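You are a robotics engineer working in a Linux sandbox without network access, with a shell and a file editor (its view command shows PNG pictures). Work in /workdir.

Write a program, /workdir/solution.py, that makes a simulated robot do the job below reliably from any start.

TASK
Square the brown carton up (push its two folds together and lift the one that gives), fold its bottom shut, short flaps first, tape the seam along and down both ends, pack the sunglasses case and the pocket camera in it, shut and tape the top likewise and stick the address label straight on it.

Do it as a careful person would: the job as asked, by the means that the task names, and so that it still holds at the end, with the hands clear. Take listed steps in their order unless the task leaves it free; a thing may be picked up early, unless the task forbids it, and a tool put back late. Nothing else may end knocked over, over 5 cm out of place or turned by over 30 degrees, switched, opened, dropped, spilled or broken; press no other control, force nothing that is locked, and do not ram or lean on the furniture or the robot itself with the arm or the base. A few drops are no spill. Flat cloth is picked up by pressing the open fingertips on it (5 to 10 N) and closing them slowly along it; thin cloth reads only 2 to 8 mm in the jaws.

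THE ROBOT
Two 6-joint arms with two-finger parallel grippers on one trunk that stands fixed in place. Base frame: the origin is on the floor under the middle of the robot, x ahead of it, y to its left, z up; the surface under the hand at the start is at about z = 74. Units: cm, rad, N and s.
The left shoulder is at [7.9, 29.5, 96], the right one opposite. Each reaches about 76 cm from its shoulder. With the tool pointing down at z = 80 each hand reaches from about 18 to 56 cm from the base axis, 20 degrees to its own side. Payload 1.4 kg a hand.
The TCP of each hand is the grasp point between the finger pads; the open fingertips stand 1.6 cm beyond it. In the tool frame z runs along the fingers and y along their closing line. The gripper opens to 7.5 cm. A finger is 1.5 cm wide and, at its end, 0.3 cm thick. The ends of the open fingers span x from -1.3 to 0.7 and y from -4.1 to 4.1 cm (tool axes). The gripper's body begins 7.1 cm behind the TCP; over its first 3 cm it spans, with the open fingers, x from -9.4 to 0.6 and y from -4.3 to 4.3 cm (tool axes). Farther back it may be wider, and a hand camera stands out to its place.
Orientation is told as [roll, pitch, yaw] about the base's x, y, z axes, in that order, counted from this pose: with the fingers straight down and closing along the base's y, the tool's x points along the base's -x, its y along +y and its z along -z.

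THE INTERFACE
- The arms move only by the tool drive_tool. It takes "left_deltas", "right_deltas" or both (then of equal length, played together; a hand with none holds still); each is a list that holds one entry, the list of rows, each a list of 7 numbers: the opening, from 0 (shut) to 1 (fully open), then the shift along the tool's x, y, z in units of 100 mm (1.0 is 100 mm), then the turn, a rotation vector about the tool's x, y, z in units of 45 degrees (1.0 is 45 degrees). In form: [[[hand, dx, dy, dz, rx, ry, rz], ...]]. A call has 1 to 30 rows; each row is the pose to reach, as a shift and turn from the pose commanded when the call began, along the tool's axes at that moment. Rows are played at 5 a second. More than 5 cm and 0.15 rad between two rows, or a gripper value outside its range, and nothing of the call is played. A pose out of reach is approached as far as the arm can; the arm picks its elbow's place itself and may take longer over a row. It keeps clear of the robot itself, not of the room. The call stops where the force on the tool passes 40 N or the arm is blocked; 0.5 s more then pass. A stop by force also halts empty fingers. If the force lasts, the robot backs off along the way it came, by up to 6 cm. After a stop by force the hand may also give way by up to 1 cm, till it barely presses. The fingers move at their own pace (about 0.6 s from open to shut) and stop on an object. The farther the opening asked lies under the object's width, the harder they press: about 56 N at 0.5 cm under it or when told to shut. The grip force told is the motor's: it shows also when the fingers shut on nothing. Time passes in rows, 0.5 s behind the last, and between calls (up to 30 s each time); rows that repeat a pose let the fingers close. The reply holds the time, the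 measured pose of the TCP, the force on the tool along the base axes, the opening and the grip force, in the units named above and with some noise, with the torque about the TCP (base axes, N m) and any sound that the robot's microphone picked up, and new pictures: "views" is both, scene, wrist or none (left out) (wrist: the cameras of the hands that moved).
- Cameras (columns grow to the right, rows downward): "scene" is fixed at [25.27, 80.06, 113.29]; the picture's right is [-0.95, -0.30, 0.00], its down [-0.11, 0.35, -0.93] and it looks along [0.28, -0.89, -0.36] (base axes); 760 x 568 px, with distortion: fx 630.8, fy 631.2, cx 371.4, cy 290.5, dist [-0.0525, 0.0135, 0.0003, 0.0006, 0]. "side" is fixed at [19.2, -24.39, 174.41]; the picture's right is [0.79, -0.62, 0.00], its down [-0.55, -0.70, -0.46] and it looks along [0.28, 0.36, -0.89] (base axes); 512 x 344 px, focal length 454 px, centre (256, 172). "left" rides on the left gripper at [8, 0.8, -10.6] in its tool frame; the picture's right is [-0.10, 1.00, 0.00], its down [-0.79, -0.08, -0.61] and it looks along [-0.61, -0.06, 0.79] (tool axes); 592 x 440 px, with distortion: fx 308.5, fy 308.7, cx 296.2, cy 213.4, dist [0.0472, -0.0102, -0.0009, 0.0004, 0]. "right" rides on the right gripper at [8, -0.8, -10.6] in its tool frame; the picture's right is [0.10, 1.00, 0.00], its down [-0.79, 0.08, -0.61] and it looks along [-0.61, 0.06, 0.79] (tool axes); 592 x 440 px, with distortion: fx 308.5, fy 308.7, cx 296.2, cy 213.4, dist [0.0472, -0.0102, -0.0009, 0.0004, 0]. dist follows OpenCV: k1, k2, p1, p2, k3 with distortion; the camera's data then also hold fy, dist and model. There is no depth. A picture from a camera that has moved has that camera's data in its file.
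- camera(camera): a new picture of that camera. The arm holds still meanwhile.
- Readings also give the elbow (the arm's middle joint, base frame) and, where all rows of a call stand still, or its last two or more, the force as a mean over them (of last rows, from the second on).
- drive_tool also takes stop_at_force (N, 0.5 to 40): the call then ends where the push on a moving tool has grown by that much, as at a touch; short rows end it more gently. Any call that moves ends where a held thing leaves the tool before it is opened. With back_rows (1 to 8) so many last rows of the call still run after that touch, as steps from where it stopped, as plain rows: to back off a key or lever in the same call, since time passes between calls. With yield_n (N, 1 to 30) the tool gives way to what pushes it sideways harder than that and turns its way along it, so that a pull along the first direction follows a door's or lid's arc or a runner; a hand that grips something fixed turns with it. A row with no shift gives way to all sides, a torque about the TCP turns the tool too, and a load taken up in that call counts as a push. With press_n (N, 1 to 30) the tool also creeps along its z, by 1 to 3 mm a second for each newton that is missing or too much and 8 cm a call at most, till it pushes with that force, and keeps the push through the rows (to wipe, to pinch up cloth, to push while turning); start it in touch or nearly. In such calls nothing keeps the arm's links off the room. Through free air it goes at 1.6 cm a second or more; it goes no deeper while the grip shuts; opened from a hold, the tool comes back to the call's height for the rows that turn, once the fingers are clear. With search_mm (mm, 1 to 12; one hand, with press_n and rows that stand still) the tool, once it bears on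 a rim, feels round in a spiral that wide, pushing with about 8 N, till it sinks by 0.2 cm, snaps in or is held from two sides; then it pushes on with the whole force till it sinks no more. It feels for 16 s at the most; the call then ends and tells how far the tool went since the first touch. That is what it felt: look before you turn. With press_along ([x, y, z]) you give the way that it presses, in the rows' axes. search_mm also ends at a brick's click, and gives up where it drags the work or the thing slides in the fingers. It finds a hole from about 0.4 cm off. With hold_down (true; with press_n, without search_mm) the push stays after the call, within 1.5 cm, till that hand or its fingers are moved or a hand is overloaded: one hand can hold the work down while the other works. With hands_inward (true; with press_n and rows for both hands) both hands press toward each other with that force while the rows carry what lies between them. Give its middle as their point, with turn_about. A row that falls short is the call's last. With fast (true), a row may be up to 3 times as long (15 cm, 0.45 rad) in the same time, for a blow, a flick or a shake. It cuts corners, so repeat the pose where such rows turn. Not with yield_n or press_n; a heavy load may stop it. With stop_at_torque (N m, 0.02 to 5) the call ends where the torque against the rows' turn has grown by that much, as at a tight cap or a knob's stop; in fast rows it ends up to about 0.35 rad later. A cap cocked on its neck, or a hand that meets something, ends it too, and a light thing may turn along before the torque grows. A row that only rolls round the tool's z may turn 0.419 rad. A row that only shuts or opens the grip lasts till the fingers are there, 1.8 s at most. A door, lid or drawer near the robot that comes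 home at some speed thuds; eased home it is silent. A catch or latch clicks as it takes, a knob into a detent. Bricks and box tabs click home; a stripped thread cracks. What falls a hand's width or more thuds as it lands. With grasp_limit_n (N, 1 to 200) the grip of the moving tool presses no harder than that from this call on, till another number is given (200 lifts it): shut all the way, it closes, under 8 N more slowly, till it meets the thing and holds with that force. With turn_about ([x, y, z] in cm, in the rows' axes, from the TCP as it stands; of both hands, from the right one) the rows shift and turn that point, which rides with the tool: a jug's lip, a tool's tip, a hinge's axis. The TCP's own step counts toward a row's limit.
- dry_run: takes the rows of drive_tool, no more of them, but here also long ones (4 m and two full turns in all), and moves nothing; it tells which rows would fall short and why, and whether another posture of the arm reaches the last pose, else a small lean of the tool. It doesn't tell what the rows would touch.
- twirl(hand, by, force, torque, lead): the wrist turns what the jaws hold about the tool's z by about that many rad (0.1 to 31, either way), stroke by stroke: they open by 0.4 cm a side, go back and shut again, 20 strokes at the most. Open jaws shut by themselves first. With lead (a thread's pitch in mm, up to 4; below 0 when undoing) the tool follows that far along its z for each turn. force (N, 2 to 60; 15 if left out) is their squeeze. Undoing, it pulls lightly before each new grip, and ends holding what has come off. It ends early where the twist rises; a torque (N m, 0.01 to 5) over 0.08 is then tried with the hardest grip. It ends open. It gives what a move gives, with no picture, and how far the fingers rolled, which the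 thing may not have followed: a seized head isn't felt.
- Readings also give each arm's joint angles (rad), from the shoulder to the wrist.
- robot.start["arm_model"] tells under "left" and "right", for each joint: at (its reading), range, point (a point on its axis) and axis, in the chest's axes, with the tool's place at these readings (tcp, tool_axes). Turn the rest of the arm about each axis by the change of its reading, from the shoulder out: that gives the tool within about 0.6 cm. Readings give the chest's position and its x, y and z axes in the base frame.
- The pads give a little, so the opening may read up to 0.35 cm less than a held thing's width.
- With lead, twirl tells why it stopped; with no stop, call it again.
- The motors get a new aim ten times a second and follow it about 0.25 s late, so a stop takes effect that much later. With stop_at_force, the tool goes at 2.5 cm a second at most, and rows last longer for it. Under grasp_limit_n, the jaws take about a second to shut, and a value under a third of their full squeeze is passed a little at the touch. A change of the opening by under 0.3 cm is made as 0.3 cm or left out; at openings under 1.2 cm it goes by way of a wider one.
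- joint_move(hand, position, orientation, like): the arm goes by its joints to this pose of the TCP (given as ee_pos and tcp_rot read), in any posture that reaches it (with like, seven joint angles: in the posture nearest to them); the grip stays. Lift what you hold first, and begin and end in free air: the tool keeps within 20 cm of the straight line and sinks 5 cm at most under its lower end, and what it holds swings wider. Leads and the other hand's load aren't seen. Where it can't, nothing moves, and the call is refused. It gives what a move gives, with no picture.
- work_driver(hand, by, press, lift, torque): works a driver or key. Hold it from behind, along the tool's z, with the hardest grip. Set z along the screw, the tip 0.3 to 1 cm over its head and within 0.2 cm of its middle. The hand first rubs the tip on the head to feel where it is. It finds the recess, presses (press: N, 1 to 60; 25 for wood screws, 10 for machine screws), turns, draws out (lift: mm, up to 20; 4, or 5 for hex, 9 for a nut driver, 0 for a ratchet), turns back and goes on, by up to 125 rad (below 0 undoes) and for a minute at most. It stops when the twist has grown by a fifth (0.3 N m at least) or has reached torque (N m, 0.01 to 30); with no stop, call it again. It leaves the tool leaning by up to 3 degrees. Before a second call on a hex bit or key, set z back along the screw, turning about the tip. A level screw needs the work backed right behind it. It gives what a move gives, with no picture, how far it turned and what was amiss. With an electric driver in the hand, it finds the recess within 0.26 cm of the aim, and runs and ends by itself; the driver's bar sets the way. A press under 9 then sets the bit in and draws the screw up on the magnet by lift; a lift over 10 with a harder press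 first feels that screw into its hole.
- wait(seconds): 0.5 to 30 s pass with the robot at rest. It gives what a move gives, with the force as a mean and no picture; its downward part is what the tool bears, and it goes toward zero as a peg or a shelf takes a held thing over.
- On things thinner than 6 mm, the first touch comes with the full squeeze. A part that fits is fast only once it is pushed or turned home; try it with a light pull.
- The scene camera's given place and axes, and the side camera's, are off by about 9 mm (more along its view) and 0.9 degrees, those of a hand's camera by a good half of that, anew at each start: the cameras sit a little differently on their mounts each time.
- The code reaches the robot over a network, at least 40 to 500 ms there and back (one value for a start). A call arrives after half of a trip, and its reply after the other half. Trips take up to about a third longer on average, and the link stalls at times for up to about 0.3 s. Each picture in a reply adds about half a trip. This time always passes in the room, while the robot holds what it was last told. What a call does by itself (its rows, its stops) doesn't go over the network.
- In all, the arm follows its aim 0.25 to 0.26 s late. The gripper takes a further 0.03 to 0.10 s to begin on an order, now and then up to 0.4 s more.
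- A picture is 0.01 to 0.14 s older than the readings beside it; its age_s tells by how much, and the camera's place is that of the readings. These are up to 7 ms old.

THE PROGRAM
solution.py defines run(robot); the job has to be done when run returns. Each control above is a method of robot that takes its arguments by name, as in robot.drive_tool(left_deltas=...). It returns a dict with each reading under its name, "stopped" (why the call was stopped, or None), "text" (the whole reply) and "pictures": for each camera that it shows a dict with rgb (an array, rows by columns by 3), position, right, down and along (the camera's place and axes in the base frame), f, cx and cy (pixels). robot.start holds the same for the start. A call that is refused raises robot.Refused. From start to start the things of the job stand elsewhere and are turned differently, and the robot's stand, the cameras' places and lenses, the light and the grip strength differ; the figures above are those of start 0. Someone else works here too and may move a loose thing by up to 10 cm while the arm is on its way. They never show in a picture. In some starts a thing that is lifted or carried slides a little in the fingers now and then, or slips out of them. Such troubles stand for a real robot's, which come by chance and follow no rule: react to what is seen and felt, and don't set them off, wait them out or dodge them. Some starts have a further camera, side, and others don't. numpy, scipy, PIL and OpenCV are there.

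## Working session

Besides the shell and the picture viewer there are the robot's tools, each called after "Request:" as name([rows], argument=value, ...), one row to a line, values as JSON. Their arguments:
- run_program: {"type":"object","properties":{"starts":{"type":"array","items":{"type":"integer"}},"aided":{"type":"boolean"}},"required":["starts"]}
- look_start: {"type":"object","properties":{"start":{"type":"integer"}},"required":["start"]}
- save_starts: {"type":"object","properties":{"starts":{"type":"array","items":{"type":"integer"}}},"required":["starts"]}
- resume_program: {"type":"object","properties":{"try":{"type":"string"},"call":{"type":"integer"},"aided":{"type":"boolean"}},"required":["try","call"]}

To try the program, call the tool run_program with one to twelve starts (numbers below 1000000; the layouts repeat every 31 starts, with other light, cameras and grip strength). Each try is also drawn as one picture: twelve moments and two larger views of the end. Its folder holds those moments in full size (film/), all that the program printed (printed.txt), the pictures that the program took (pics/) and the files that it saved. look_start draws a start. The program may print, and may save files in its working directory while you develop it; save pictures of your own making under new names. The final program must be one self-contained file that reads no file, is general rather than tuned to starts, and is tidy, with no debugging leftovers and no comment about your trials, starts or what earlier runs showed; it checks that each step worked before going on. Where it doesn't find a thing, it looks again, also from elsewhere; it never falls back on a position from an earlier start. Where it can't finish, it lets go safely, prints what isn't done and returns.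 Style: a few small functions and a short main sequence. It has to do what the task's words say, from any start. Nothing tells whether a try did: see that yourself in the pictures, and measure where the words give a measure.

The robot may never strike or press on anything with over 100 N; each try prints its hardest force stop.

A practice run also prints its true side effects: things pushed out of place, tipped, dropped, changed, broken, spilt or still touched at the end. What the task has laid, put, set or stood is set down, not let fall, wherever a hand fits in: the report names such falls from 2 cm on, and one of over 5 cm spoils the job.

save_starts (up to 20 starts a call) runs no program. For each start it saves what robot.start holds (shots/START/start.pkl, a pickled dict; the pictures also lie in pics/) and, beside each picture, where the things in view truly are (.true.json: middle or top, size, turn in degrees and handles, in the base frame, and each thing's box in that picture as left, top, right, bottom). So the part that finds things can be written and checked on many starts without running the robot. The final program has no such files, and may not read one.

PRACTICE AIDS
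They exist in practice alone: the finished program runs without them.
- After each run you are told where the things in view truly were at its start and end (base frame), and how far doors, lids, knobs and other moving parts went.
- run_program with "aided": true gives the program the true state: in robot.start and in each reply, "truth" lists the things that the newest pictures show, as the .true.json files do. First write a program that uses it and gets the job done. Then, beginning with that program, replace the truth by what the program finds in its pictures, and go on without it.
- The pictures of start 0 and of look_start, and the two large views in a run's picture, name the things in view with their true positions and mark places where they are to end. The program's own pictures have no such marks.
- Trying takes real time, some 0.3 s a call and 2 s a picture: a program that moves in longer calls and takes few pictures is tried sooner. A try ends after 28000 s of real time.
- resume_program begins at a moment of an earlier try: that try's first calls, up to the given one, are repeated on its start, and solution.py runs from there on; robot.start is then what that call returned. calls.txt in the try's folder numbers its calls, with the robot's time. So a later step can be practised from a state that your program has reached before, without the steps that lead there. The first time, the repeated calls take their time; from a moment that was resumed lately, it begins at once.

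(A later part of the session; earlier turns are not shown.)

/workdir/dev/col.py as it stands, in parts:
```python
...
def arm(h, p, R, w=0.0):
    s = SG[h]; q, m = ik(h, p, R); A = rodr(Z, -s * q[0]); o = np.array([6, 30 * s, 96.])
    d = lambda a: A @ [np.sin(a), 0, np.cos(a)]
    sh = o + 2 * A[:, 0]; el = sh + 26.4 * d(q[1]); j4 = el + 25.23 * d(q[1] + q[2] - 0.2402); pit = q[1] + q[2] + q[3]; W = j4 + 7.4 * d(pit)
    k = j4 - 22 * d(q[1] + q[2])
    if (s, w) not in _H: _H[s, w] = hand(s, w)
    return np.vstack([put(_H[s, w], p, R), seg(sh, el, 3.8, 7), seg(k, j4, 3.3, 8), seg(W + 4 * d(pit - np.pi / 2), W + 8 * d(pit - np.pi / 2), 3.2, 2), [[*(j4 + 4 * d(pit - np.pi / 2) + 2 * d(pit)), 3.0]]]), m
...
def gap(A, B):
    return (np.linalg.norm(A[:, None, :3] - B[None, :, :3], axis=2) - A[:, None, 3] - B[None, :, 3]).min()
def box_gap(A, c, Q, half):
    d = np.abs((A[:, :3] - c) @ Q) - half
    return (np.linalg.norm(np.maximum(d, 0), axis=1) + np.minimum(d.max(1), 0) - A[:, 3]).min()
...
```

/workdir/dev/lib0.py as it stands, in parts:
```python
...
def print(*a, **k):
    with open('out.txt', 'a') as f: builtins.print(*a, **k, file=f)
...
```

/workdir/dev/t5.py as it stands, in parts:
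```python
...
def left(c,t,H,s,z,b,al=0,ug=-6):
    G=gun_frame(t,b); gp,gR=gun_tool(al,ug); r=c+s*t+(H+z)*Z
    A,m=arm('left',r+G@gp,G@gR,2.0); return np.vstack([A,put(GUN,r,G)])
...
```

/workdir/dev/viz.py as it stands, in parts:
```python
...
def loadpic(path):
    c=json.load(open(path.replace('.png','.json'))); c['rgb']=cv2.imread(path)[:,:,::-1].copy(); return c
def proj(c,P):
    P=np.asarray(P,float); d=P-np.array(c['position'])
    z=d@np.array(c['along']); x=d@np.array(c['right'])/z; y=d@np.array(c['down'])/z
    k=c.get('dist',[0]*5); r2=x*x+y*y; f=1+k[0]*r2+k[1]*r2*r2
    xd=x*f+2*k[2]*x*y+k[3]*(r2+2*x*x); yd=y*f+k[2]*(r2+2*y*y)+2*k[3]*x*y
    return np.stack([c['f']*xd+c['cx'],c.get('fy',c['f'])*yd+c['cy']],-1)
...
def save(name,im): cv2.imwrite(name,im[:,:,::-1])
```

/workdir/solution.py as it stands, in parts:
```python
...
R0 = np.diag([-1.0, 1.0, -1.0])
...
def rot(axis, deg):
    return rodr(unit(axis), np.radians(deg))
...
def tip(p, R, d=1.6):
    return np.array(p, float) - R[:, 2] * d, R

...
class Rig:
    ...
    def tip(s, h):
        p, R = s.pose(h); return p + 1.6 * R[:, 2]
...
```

View /workdir/tmp/m.jpg

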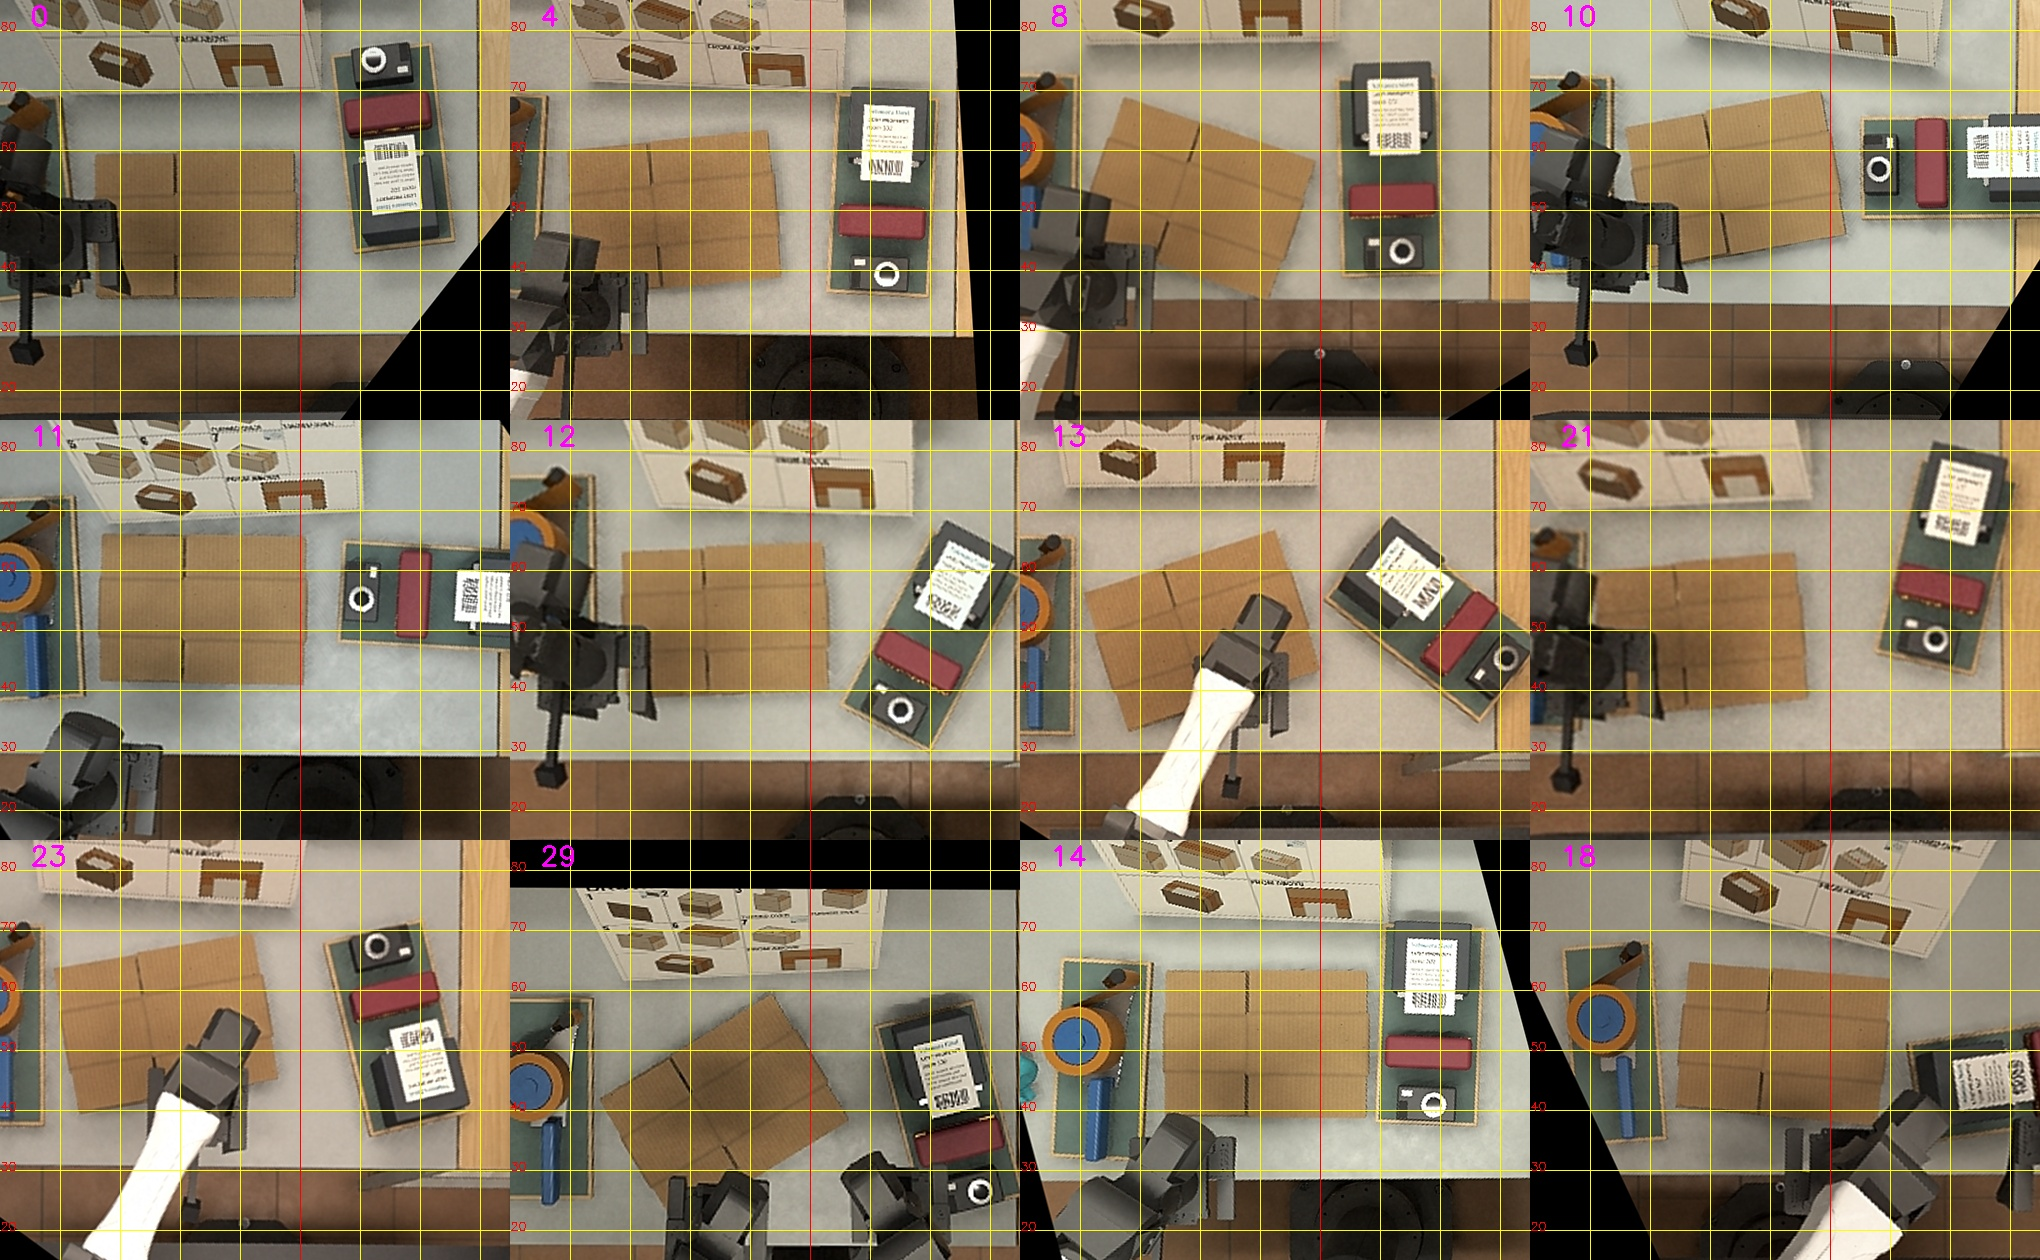

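```bash
cd /workdir/dev
cat > t6.py <<'E'
from t5 import *
import sys
SP=[np.array([x,y,0.]) for x,y in ((35,0),(35,9),(43,0),(43,9))]
def search(td,path,cands,w,tag):
    t=rot(Z,td)[:,0]; Q=rot(Z,td-90); res=[]
    L={(i,H):np.vstack([left(c,t,H,*p) for p in path]) for i,c in enumerate(SP) for H in (91.55,84.95)}
    for cand in cands:
        s,xb,az,lam,roll=cand; mm=9; gg=99; bb=99; ww=w
        for (i,H),LL in L.items():
            c=SP[i]; R=rot(Z,td+az)@rot(Y,-lam)@R0@rot(Z,roll); p,R=tip(c+Q@[xb,s,H],R)
            A,m=arm('right',p,R,ww); mm=min(mm,m)
            if mm<0: break
            gg=min(gg,gap(A,LL)); far=np.linalg.norm(A[:,:3]-p,axis=1)>5.5+ww/4
            bb=min(bb,(A[far,2]-A[far,3]).min()-H+1.5, box_gap(A[far],c+(H-8)*Z,Q,np.array([7,10,8]))+1)
            if min(gg,bb)<-1: break
        if mm>=0: res.append((round(min(mm*15,gg,bb),1),cand,round(mm,2),round(gg,1),round(bb,1)))
    for r in sorted(res,reverse=True)[:3]: print(tag,td,str(r).replace('np.float64','').replace(' ',''))
for td in (30,40,50,60):
    search(td,((-11.5,-4.5,80),(-11.2,0.3,78),(-7,1.15,78),(-3,1.15,78)),itertools.product((3,6),(0,),(35,45,55,65),(35,45,55),(0,)),7.2,'A')
    search(td,((-11.5,-4.5,80),(-11.2,0.3,78),(-7,1.15,70),(-3,1.15,60),(2,1.15,50),(8,1.15,40),(11.3,-4.5,30),(11.3,-4.5,56)),itertools.product((-5,0,5),(5.7,),(30,45,60,75),(35,45,55),(-60,-30,0,30,60,90)),0,'Bside')
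    search(td,((-1,1.15,45),(-1,5,45),(8,1.15,40),(11.3,-4.5,30),(11.3,-4.5,56)),itertools.product((-7,),(0,),(0,15,30),(35,45,55),(0,)),5.6,'Bnear')
E
time python3 t6.py
```

```text
A 30 ((0.3),(6,0,45,45,0),(0.37),(0.3),(2.2))
A 30 ((0.1),(6,0,65,55,0),(0.28),(0.1),(0.2))
A 30 ((0.0),(6,0,65,45,0),(0.0),(0.3),(2.2))
Bside 30 ((2.2),(5,5.7,60,55,90),(0.26),(3.5),(2.2))
Bside 30 ((2.2),(5,5.7,60,55,60),(0.23),(3.3),(2.2))
Bside 30 ((2.2),(5,5.7,45,55,90),(0.75),(2.9),(2.2))
Bnear 30 ((2.2),(-7,0,0,45,0),(0.54),(2.4),(2.2))
Bnear 30 ((1.5),(-7,0,15,45,0),(0.5),(1.5),(2.2))
Bnear 30 ((0.6),(-7,0,30,45,0),(0.51),(0.6),(2.2))
A 40 ((0.1),(6,0,45,45,0),(0.21),(0.1),(2.2))
A 40 ((-0.1),(6,0,55,45,0),(0.01),(-0.1),(2.2))
A 40 ((-0.2),(6,0,35,55,0),(0.75),(-0.2),(0.2))
Bside 40 ((2.2),(5,5.7,45,55,90),(0.38),(2.9),(2.2))
Bside 40 ((2.2),(5,5.7,45,55,60),(0.33),(3.3),(2.2))
Bside 40 ((2.2),(0,5.7,60,55,90),(0.23),(3.1),(2.2))
Bnear 40 ((2.2),(-7,0,0,45,0),(0.49),(2.4),(2.2))
Bnear 40 ((1.5),(-7,0,15,45,0),(0.49),(1.5),(2.2))
Bnear 40 ((0.6),(-7,0,30,45,0),(0.55),(0.6),(2.2))
A 50 ((-1.0),(6,0,55,55,0),(0.64),(-1.0),(0.2))
A 50 ((-1.0),(6,0,35,45,0),(0.99),(-1.0),(2.2))
A 50 ((-1.1),(6,0,45,55,0),(0.73),(-1.1),(0.2))
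Bside 50 ((2.2),(0,5.7,45,55,90),(0.36),(2.8),(2.2))
Bside 50 ((2.2),(0,5.7,45,55,60),(0.34),(3.0),(2.2))
Bside 50 ((2.2),(-5,5.7,45,55,90),(0.58),(2.8),(2.2))
Bnear 50 ((2.2),(-7,0,0,45,0),(0.49),(2.4),(2.2))
Bnear 50 ((1.5),(-7,0,15,45,0),(0.53),(1.5),(2.2))
Bnear 50 ((0.6),(-7,0,30,45,0),(0.63),(0.6),(2.2))
A 60 ((-1.0),(6,0,55,55,0),(0.56),(-1.0),(0.2))
A 60 ((-1.1),(6,0,45,55,0),(0.65),(-1.1),(0.2))
A 60 ((-1.2),(6,0,65,45,0),(0.19),(-1.2),(2.2))
Bside 60 ((2.2),(-5,5.7,45,55,90),(0.17),(2.8),(2.2))
Bside 60 ((2.2),(-5,5.7,45,55,60),(0.18),(3.0),(2.2))
Bside 60 ((2.2),(-5,5.7,45,45,30),(0.2),(2.3),(2.2))
Bnear 60 ((2.2),(-7,0,0,45,0),(0.53),(2.4),(2.2))
Bnear 60 ((1.5),(-7,0,15,45,0),(0.62),(1.5),(2.2))
Bnear 60 ((0.6),(-7,0,30,45,0),(0.75),(0.6),(2.2))
real	0m10.161s
user	0m8.202s
sys	0m1.961s
```

```bash
cd /workdir/dev; python3 - <<'E'
from viz import *
from scipy.optimize import least_squares
import itertools
def corners(t):
    c=np.array(t['centre']); Q=rot(Z,t['yaw']); return np.array([c+Q@(np.array(s)*t['size'])/2 for s in itertools.product((-1,1),repeat=3)])
for n in range(0,31,2):
  for cam in ('left','right','scene'):
    c=loadpic(f'../shots/{n}/pics/000_{cam}.png'); T=json.load(open(f'../shots/{n}/pics/000_{cam}.true.json'))['things']
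    H,W=c['rgb'].shape[:2]
    T=[t for t in T if 'size' in t and 'box' in t and 'centre' in t and t['name'] in('brown carton','sunglasses case','pocket camera','address label','label feeder','lost property board','tape gun board')]
    o=[]
    for t in T:
        p=proj(c,corners(t)); b=np.r_[p.min(0),p.max(0)]; tb=np.array(t['box']); ok=(tb>1)&(tb<[W-2,H-2,W-2,H-2])
        if ok.all(): o.append(f"{t['name'].split()[-1][:4]}{(tb-b).round(0).astype(int)}")
    if o and (cam!='scene' or n<8): print(n,cam,' '.join(' '.join(o[:3]).split()))
E
cat ../shots/0/pics/000_left.json | head -c 900
```

```text
{"position": [24.77, 22.86, 107.51], "right": [0.0985, 0.9952, 0.0052], "down": [0.7862, -0.081, 0.6126], "along": [0.61, -0.0562, -0.7904], "f": 308.5, "cx": 296.2, "cy": 213.4, "fy": 308.7, "dist": [0.0472, -0.0102, -0.0009, 0.0004, 0], "model": "radial", "age_s": 0.093}
```

```bash
cd /workdir/dev; python3 - <<'E'
from viz import *
for t in json.load(open('../shots/0/pics/000_left.true.json'))['things'][:3]: print(t)
ims=[]
for n in (0,3,4,9,12,15,20,25):
    c=loadpic(f'../shots/{n}/pics/000_left.png'); T={t['name']:t for f in ('left','side','scene') for t in json.load(open(f'../shots/{n}/pics/000_{f}.true.json'))['things']}
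    k=T['brown carton']; Q=rot(Z,k['yaw']+90); o=np.array([*k['centre'][:2],74.7]); im=c['rgb'].copy()
    for a,b in (((-12.05,10),(12.05,10)),((12.05,10),(12.05,-24)),((12.05,-24),(-12.05,-24)),((-12.05,-24),(-12.05,10)),((-12.05,-4),(12.05,-4))):
        P=np.array([o+Q@[*(np.array(a)*(1-f)+np.array(b)*f),0] for f in np.linspace(0,1,30)])
        ok=(P-c['position'])@np.array(c['along'])>8
        for p in proj(c,P[ok]): cv2.circle(im,tuple(int(v) for v in p),2,(255,0,0),-1)
    ims.append(cv2.resize(im,(500,372)))
save('../tmp/m.jpg',np.vstack([np.hstack(ims[i:i+4]) for i in (0,4)]))
E
```

```text
(no output)
```

View /workdir/tmp/m.jpg

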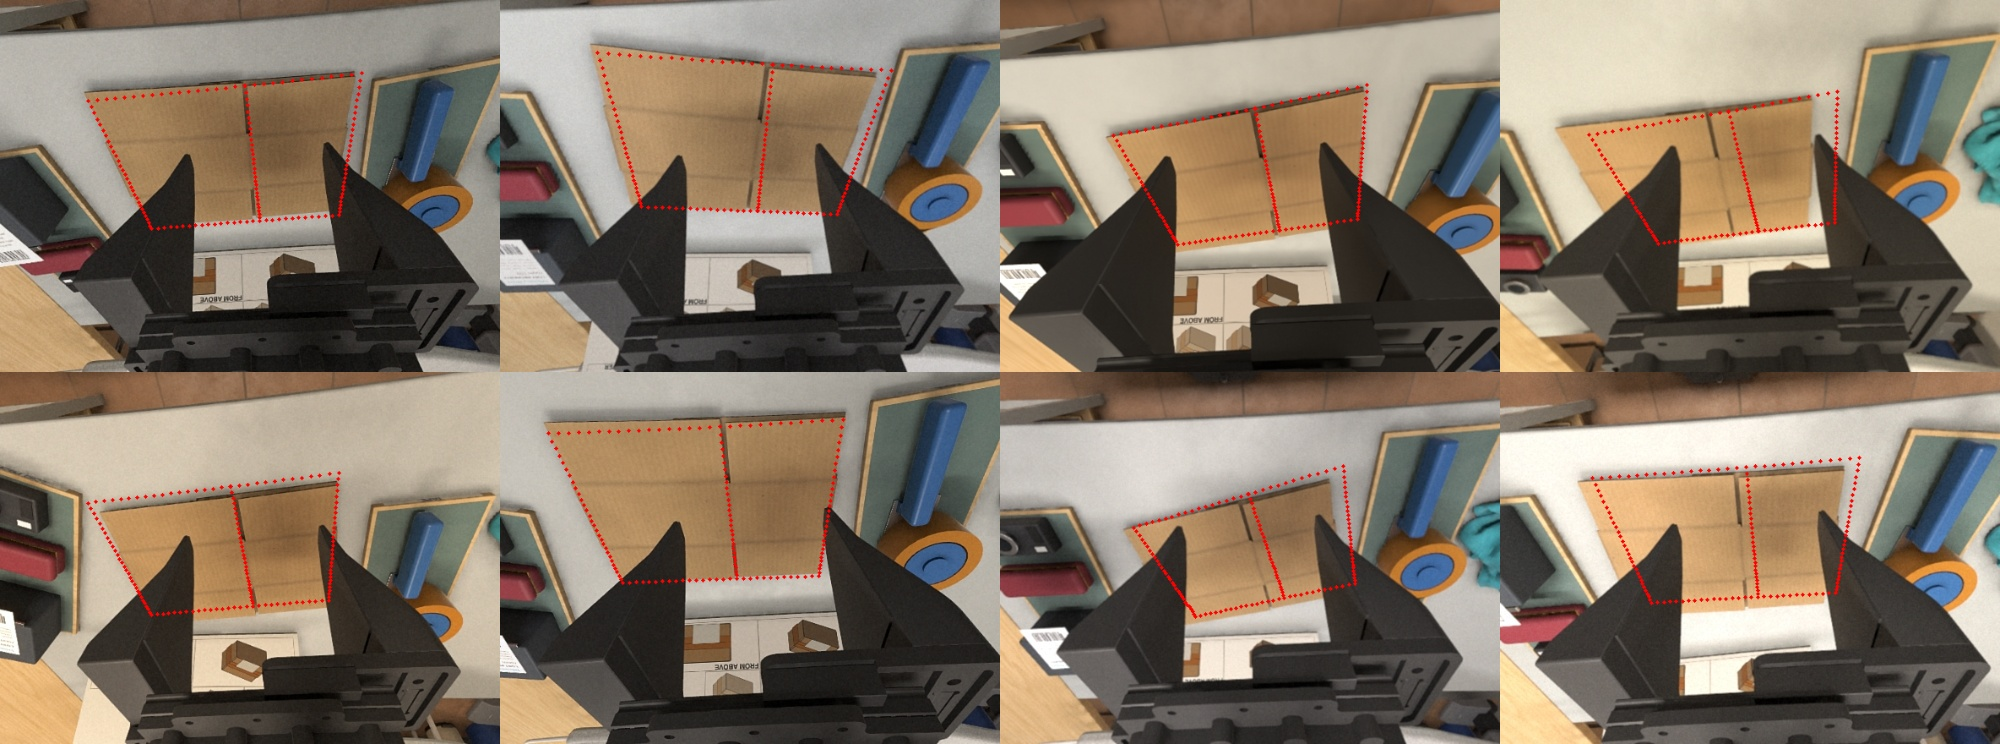

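```bash
cd /workdir; python3 - <<'E'
import pickle,numpy as np
for n in range(31):
    s=pickle.load(open(f'shots/{n}/start.pkl','rb'))
    if n%5==0: print(n,s['chest position'],np.round(s['chest axes'][0],3),s['arm_model']['left']['point'][0],s['left_ee_pos'],s['right_ee_pos'],np.round(s['pictures']['scene']['position']),s['pictures']['scene']['f'],s['pictures']['left']['f'])
print(s.keys(), s['pictures']['left'].keys())
print(np.array([pickle.load(open(f'shots/{n}/start.pkl','rb'))['pictures']['scene']['position'] for n in range(31)]).round().astype(int).tolist())
f=open('runs/036_start15/replies.pkl','rb')
for i in range(3): n,r=pickle.load(f)
print([k for k in r]); print(r['text'][:1500])
E
cat runs/036_start15/calls.txt | tail -3
```

```text
0 [-0.0, -0.02, 96.0] [1. 0. 0.] [6.0, 30.0, -4.09] [32.73, 22.04, 96.9] [28.54, -42.89, 96.74] [ 25.  80. 113.] 630.8 308.5
5 [-0.01, 0.01, 96.0] [1. 0. 0.] [6.0, 30.0, -4.09] [28.45, 17.48, 101.65] [27.27, -45.3, 99.61] [ 37.  84. 126.] 654.4 308.5
10 [0.01, -0.01, 96.01] [1. 0. 0.] [6.0, 30.0, -4.09] [34.66, 19.01, 96.9] [28.06, -43.35, 96.57] [ 18.  72. 128.] 653.5 308.5
15 [-0.01, 0.01, 96.0] [1. 0. 0.] [6.0, 30.0, -4.09] [31.76, 9.92, 96.94] [22.73, -49.58, 101.46] [  5.  64. 122.] 660.7 308.5
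20 [-0.01, -0.01, 96.01] [1. 0. 0.] [6.0, 30.0, -4.09] [26.3, 7.31, 100.89] [32.58, -22.17, 96.82] [ 18.  66. 120.] 616.6 308.5
25 [0.02, -0.01, 96.0] [1. 0. 0.] [6.0, 30.0, -4.09] [26.38, 7.0, 96.95] [23.71, -48.93, 96.82] [  8.  56. 124.] 588.0 308.5
30 [-0.0, 0.0, 96.02] [1. 0. 0.] [6.0, 30.0, -4.09] [25.98, 8.11, 100.87] [24.3, -49.02, 100.93] [  7.  62. 106.] 706.8 308.5
dict_keys(['stopped', 'text', 'clock', 'left_ee_pos', 'left_tcp_rot', 'left_contact_force', 'left_torque', 'left_gripper_width', 'left_grip_force', 'left_joint angles', 'left_elbow', 'right_ee_pos', 'right_tcp_rot', 'right_contact_force', 'right_torque', 'right_gripper_width', 'right_grip_force', 'right_joint angles', 'right_elbow', 'chest position', 'chest axes', 'pictures', 'arm_model']) dict_keys(['position', 'right', 'down', 'along', 'f', 'cx', 'cy', 'fy', 'dist', 'model', 'age_s', 'rgb'])
[[25, 80, 113], [-11, -106, 110], [6, -78, 114], [9, 67, 127], [29, 83, 121], [37, 84, 126], [-7, -73, 112], [-13, -101, 125], [-8, 104, 125], [27, 77, 115], [18, 72, 128], [18, 71, 122], [-16, 96, 119], [10, 81, 116], [25, 72, 118], [5, 64, 122], [29, 66, 120], [26, 71, 125], [49, 73, 114], [-4, 64, 105], [18, 66, 120], [25, 81, 127], [10, 78, 127], [15, 79, 119], [10, 80, 123], [8, 56, 124], [8, 76, 124], [41, 78, 121], [-3, 102, 127], [9, -67, 125], [7, 62, 106]]
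['stopped', 'text', 'clock', 'left_ee_pos', 'left_tcp_rot', 'left_contact_force', 'left_torque', 'left_gripper_width', 'left_grip_force', 'left_joint angles', 'left_elbow', 'right_ee_pos', 'right_tcp_rot', 'right_contact_force', 'right_torque', 'right_gripper_width', 'right_grip_force', 'right_joint angles', 'right_elbow', "left joints allow a turn about the tool's z of", 'chest position', 'chest axes', 'heard', 'truth']
clock: 233.6
left_ee_pos: [39.32, 22.33, 105.63]
left_tcp_rot: [-1.092, -0.853, 1.033]
left_contact_force: [-0.9, 6.7, -4.4]
left_torque: [1.14, 0.1, -0.14]
left_gripper_width: 2.19
left_grip_force: 56.1
left_joint angles: [0.133, -0.599, 0.0, 2.473, 0.003, 1.539, 0.649]
left_elbow: [-6.81, 31.71, 117.81]
right_ee_pos: [40.36, -7.68, 92.67]
right_tcp_rot: [-0.068, -0.724, 1.686]
right_contact_force: [-1.7, -3.4, 19.4]
right_torque: [0.07, -0.34, 0.01]
right_gripper_width: 5.59
right_grip_force: 0.1
right_joint angles: [0.403, 0.318, 0.0, 1.735, 0.763, 0.909, -1.145]
right_elbow: [15.41, -25.99, 121.1]
left joints allow a turn about the tool's z of: [2.793, -1.222]
chest position: [-0.04, 0.02, 96.0]
chest axes: [[1.0, 0.0, 0.0003], [0.0, 1.0, -0.0001], [-0.0003, 0.0001, 1.0]]
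heard: snap
135 262.9 s drive_tool
136 266.1 s drive_tool
137 266.3 s camera
```

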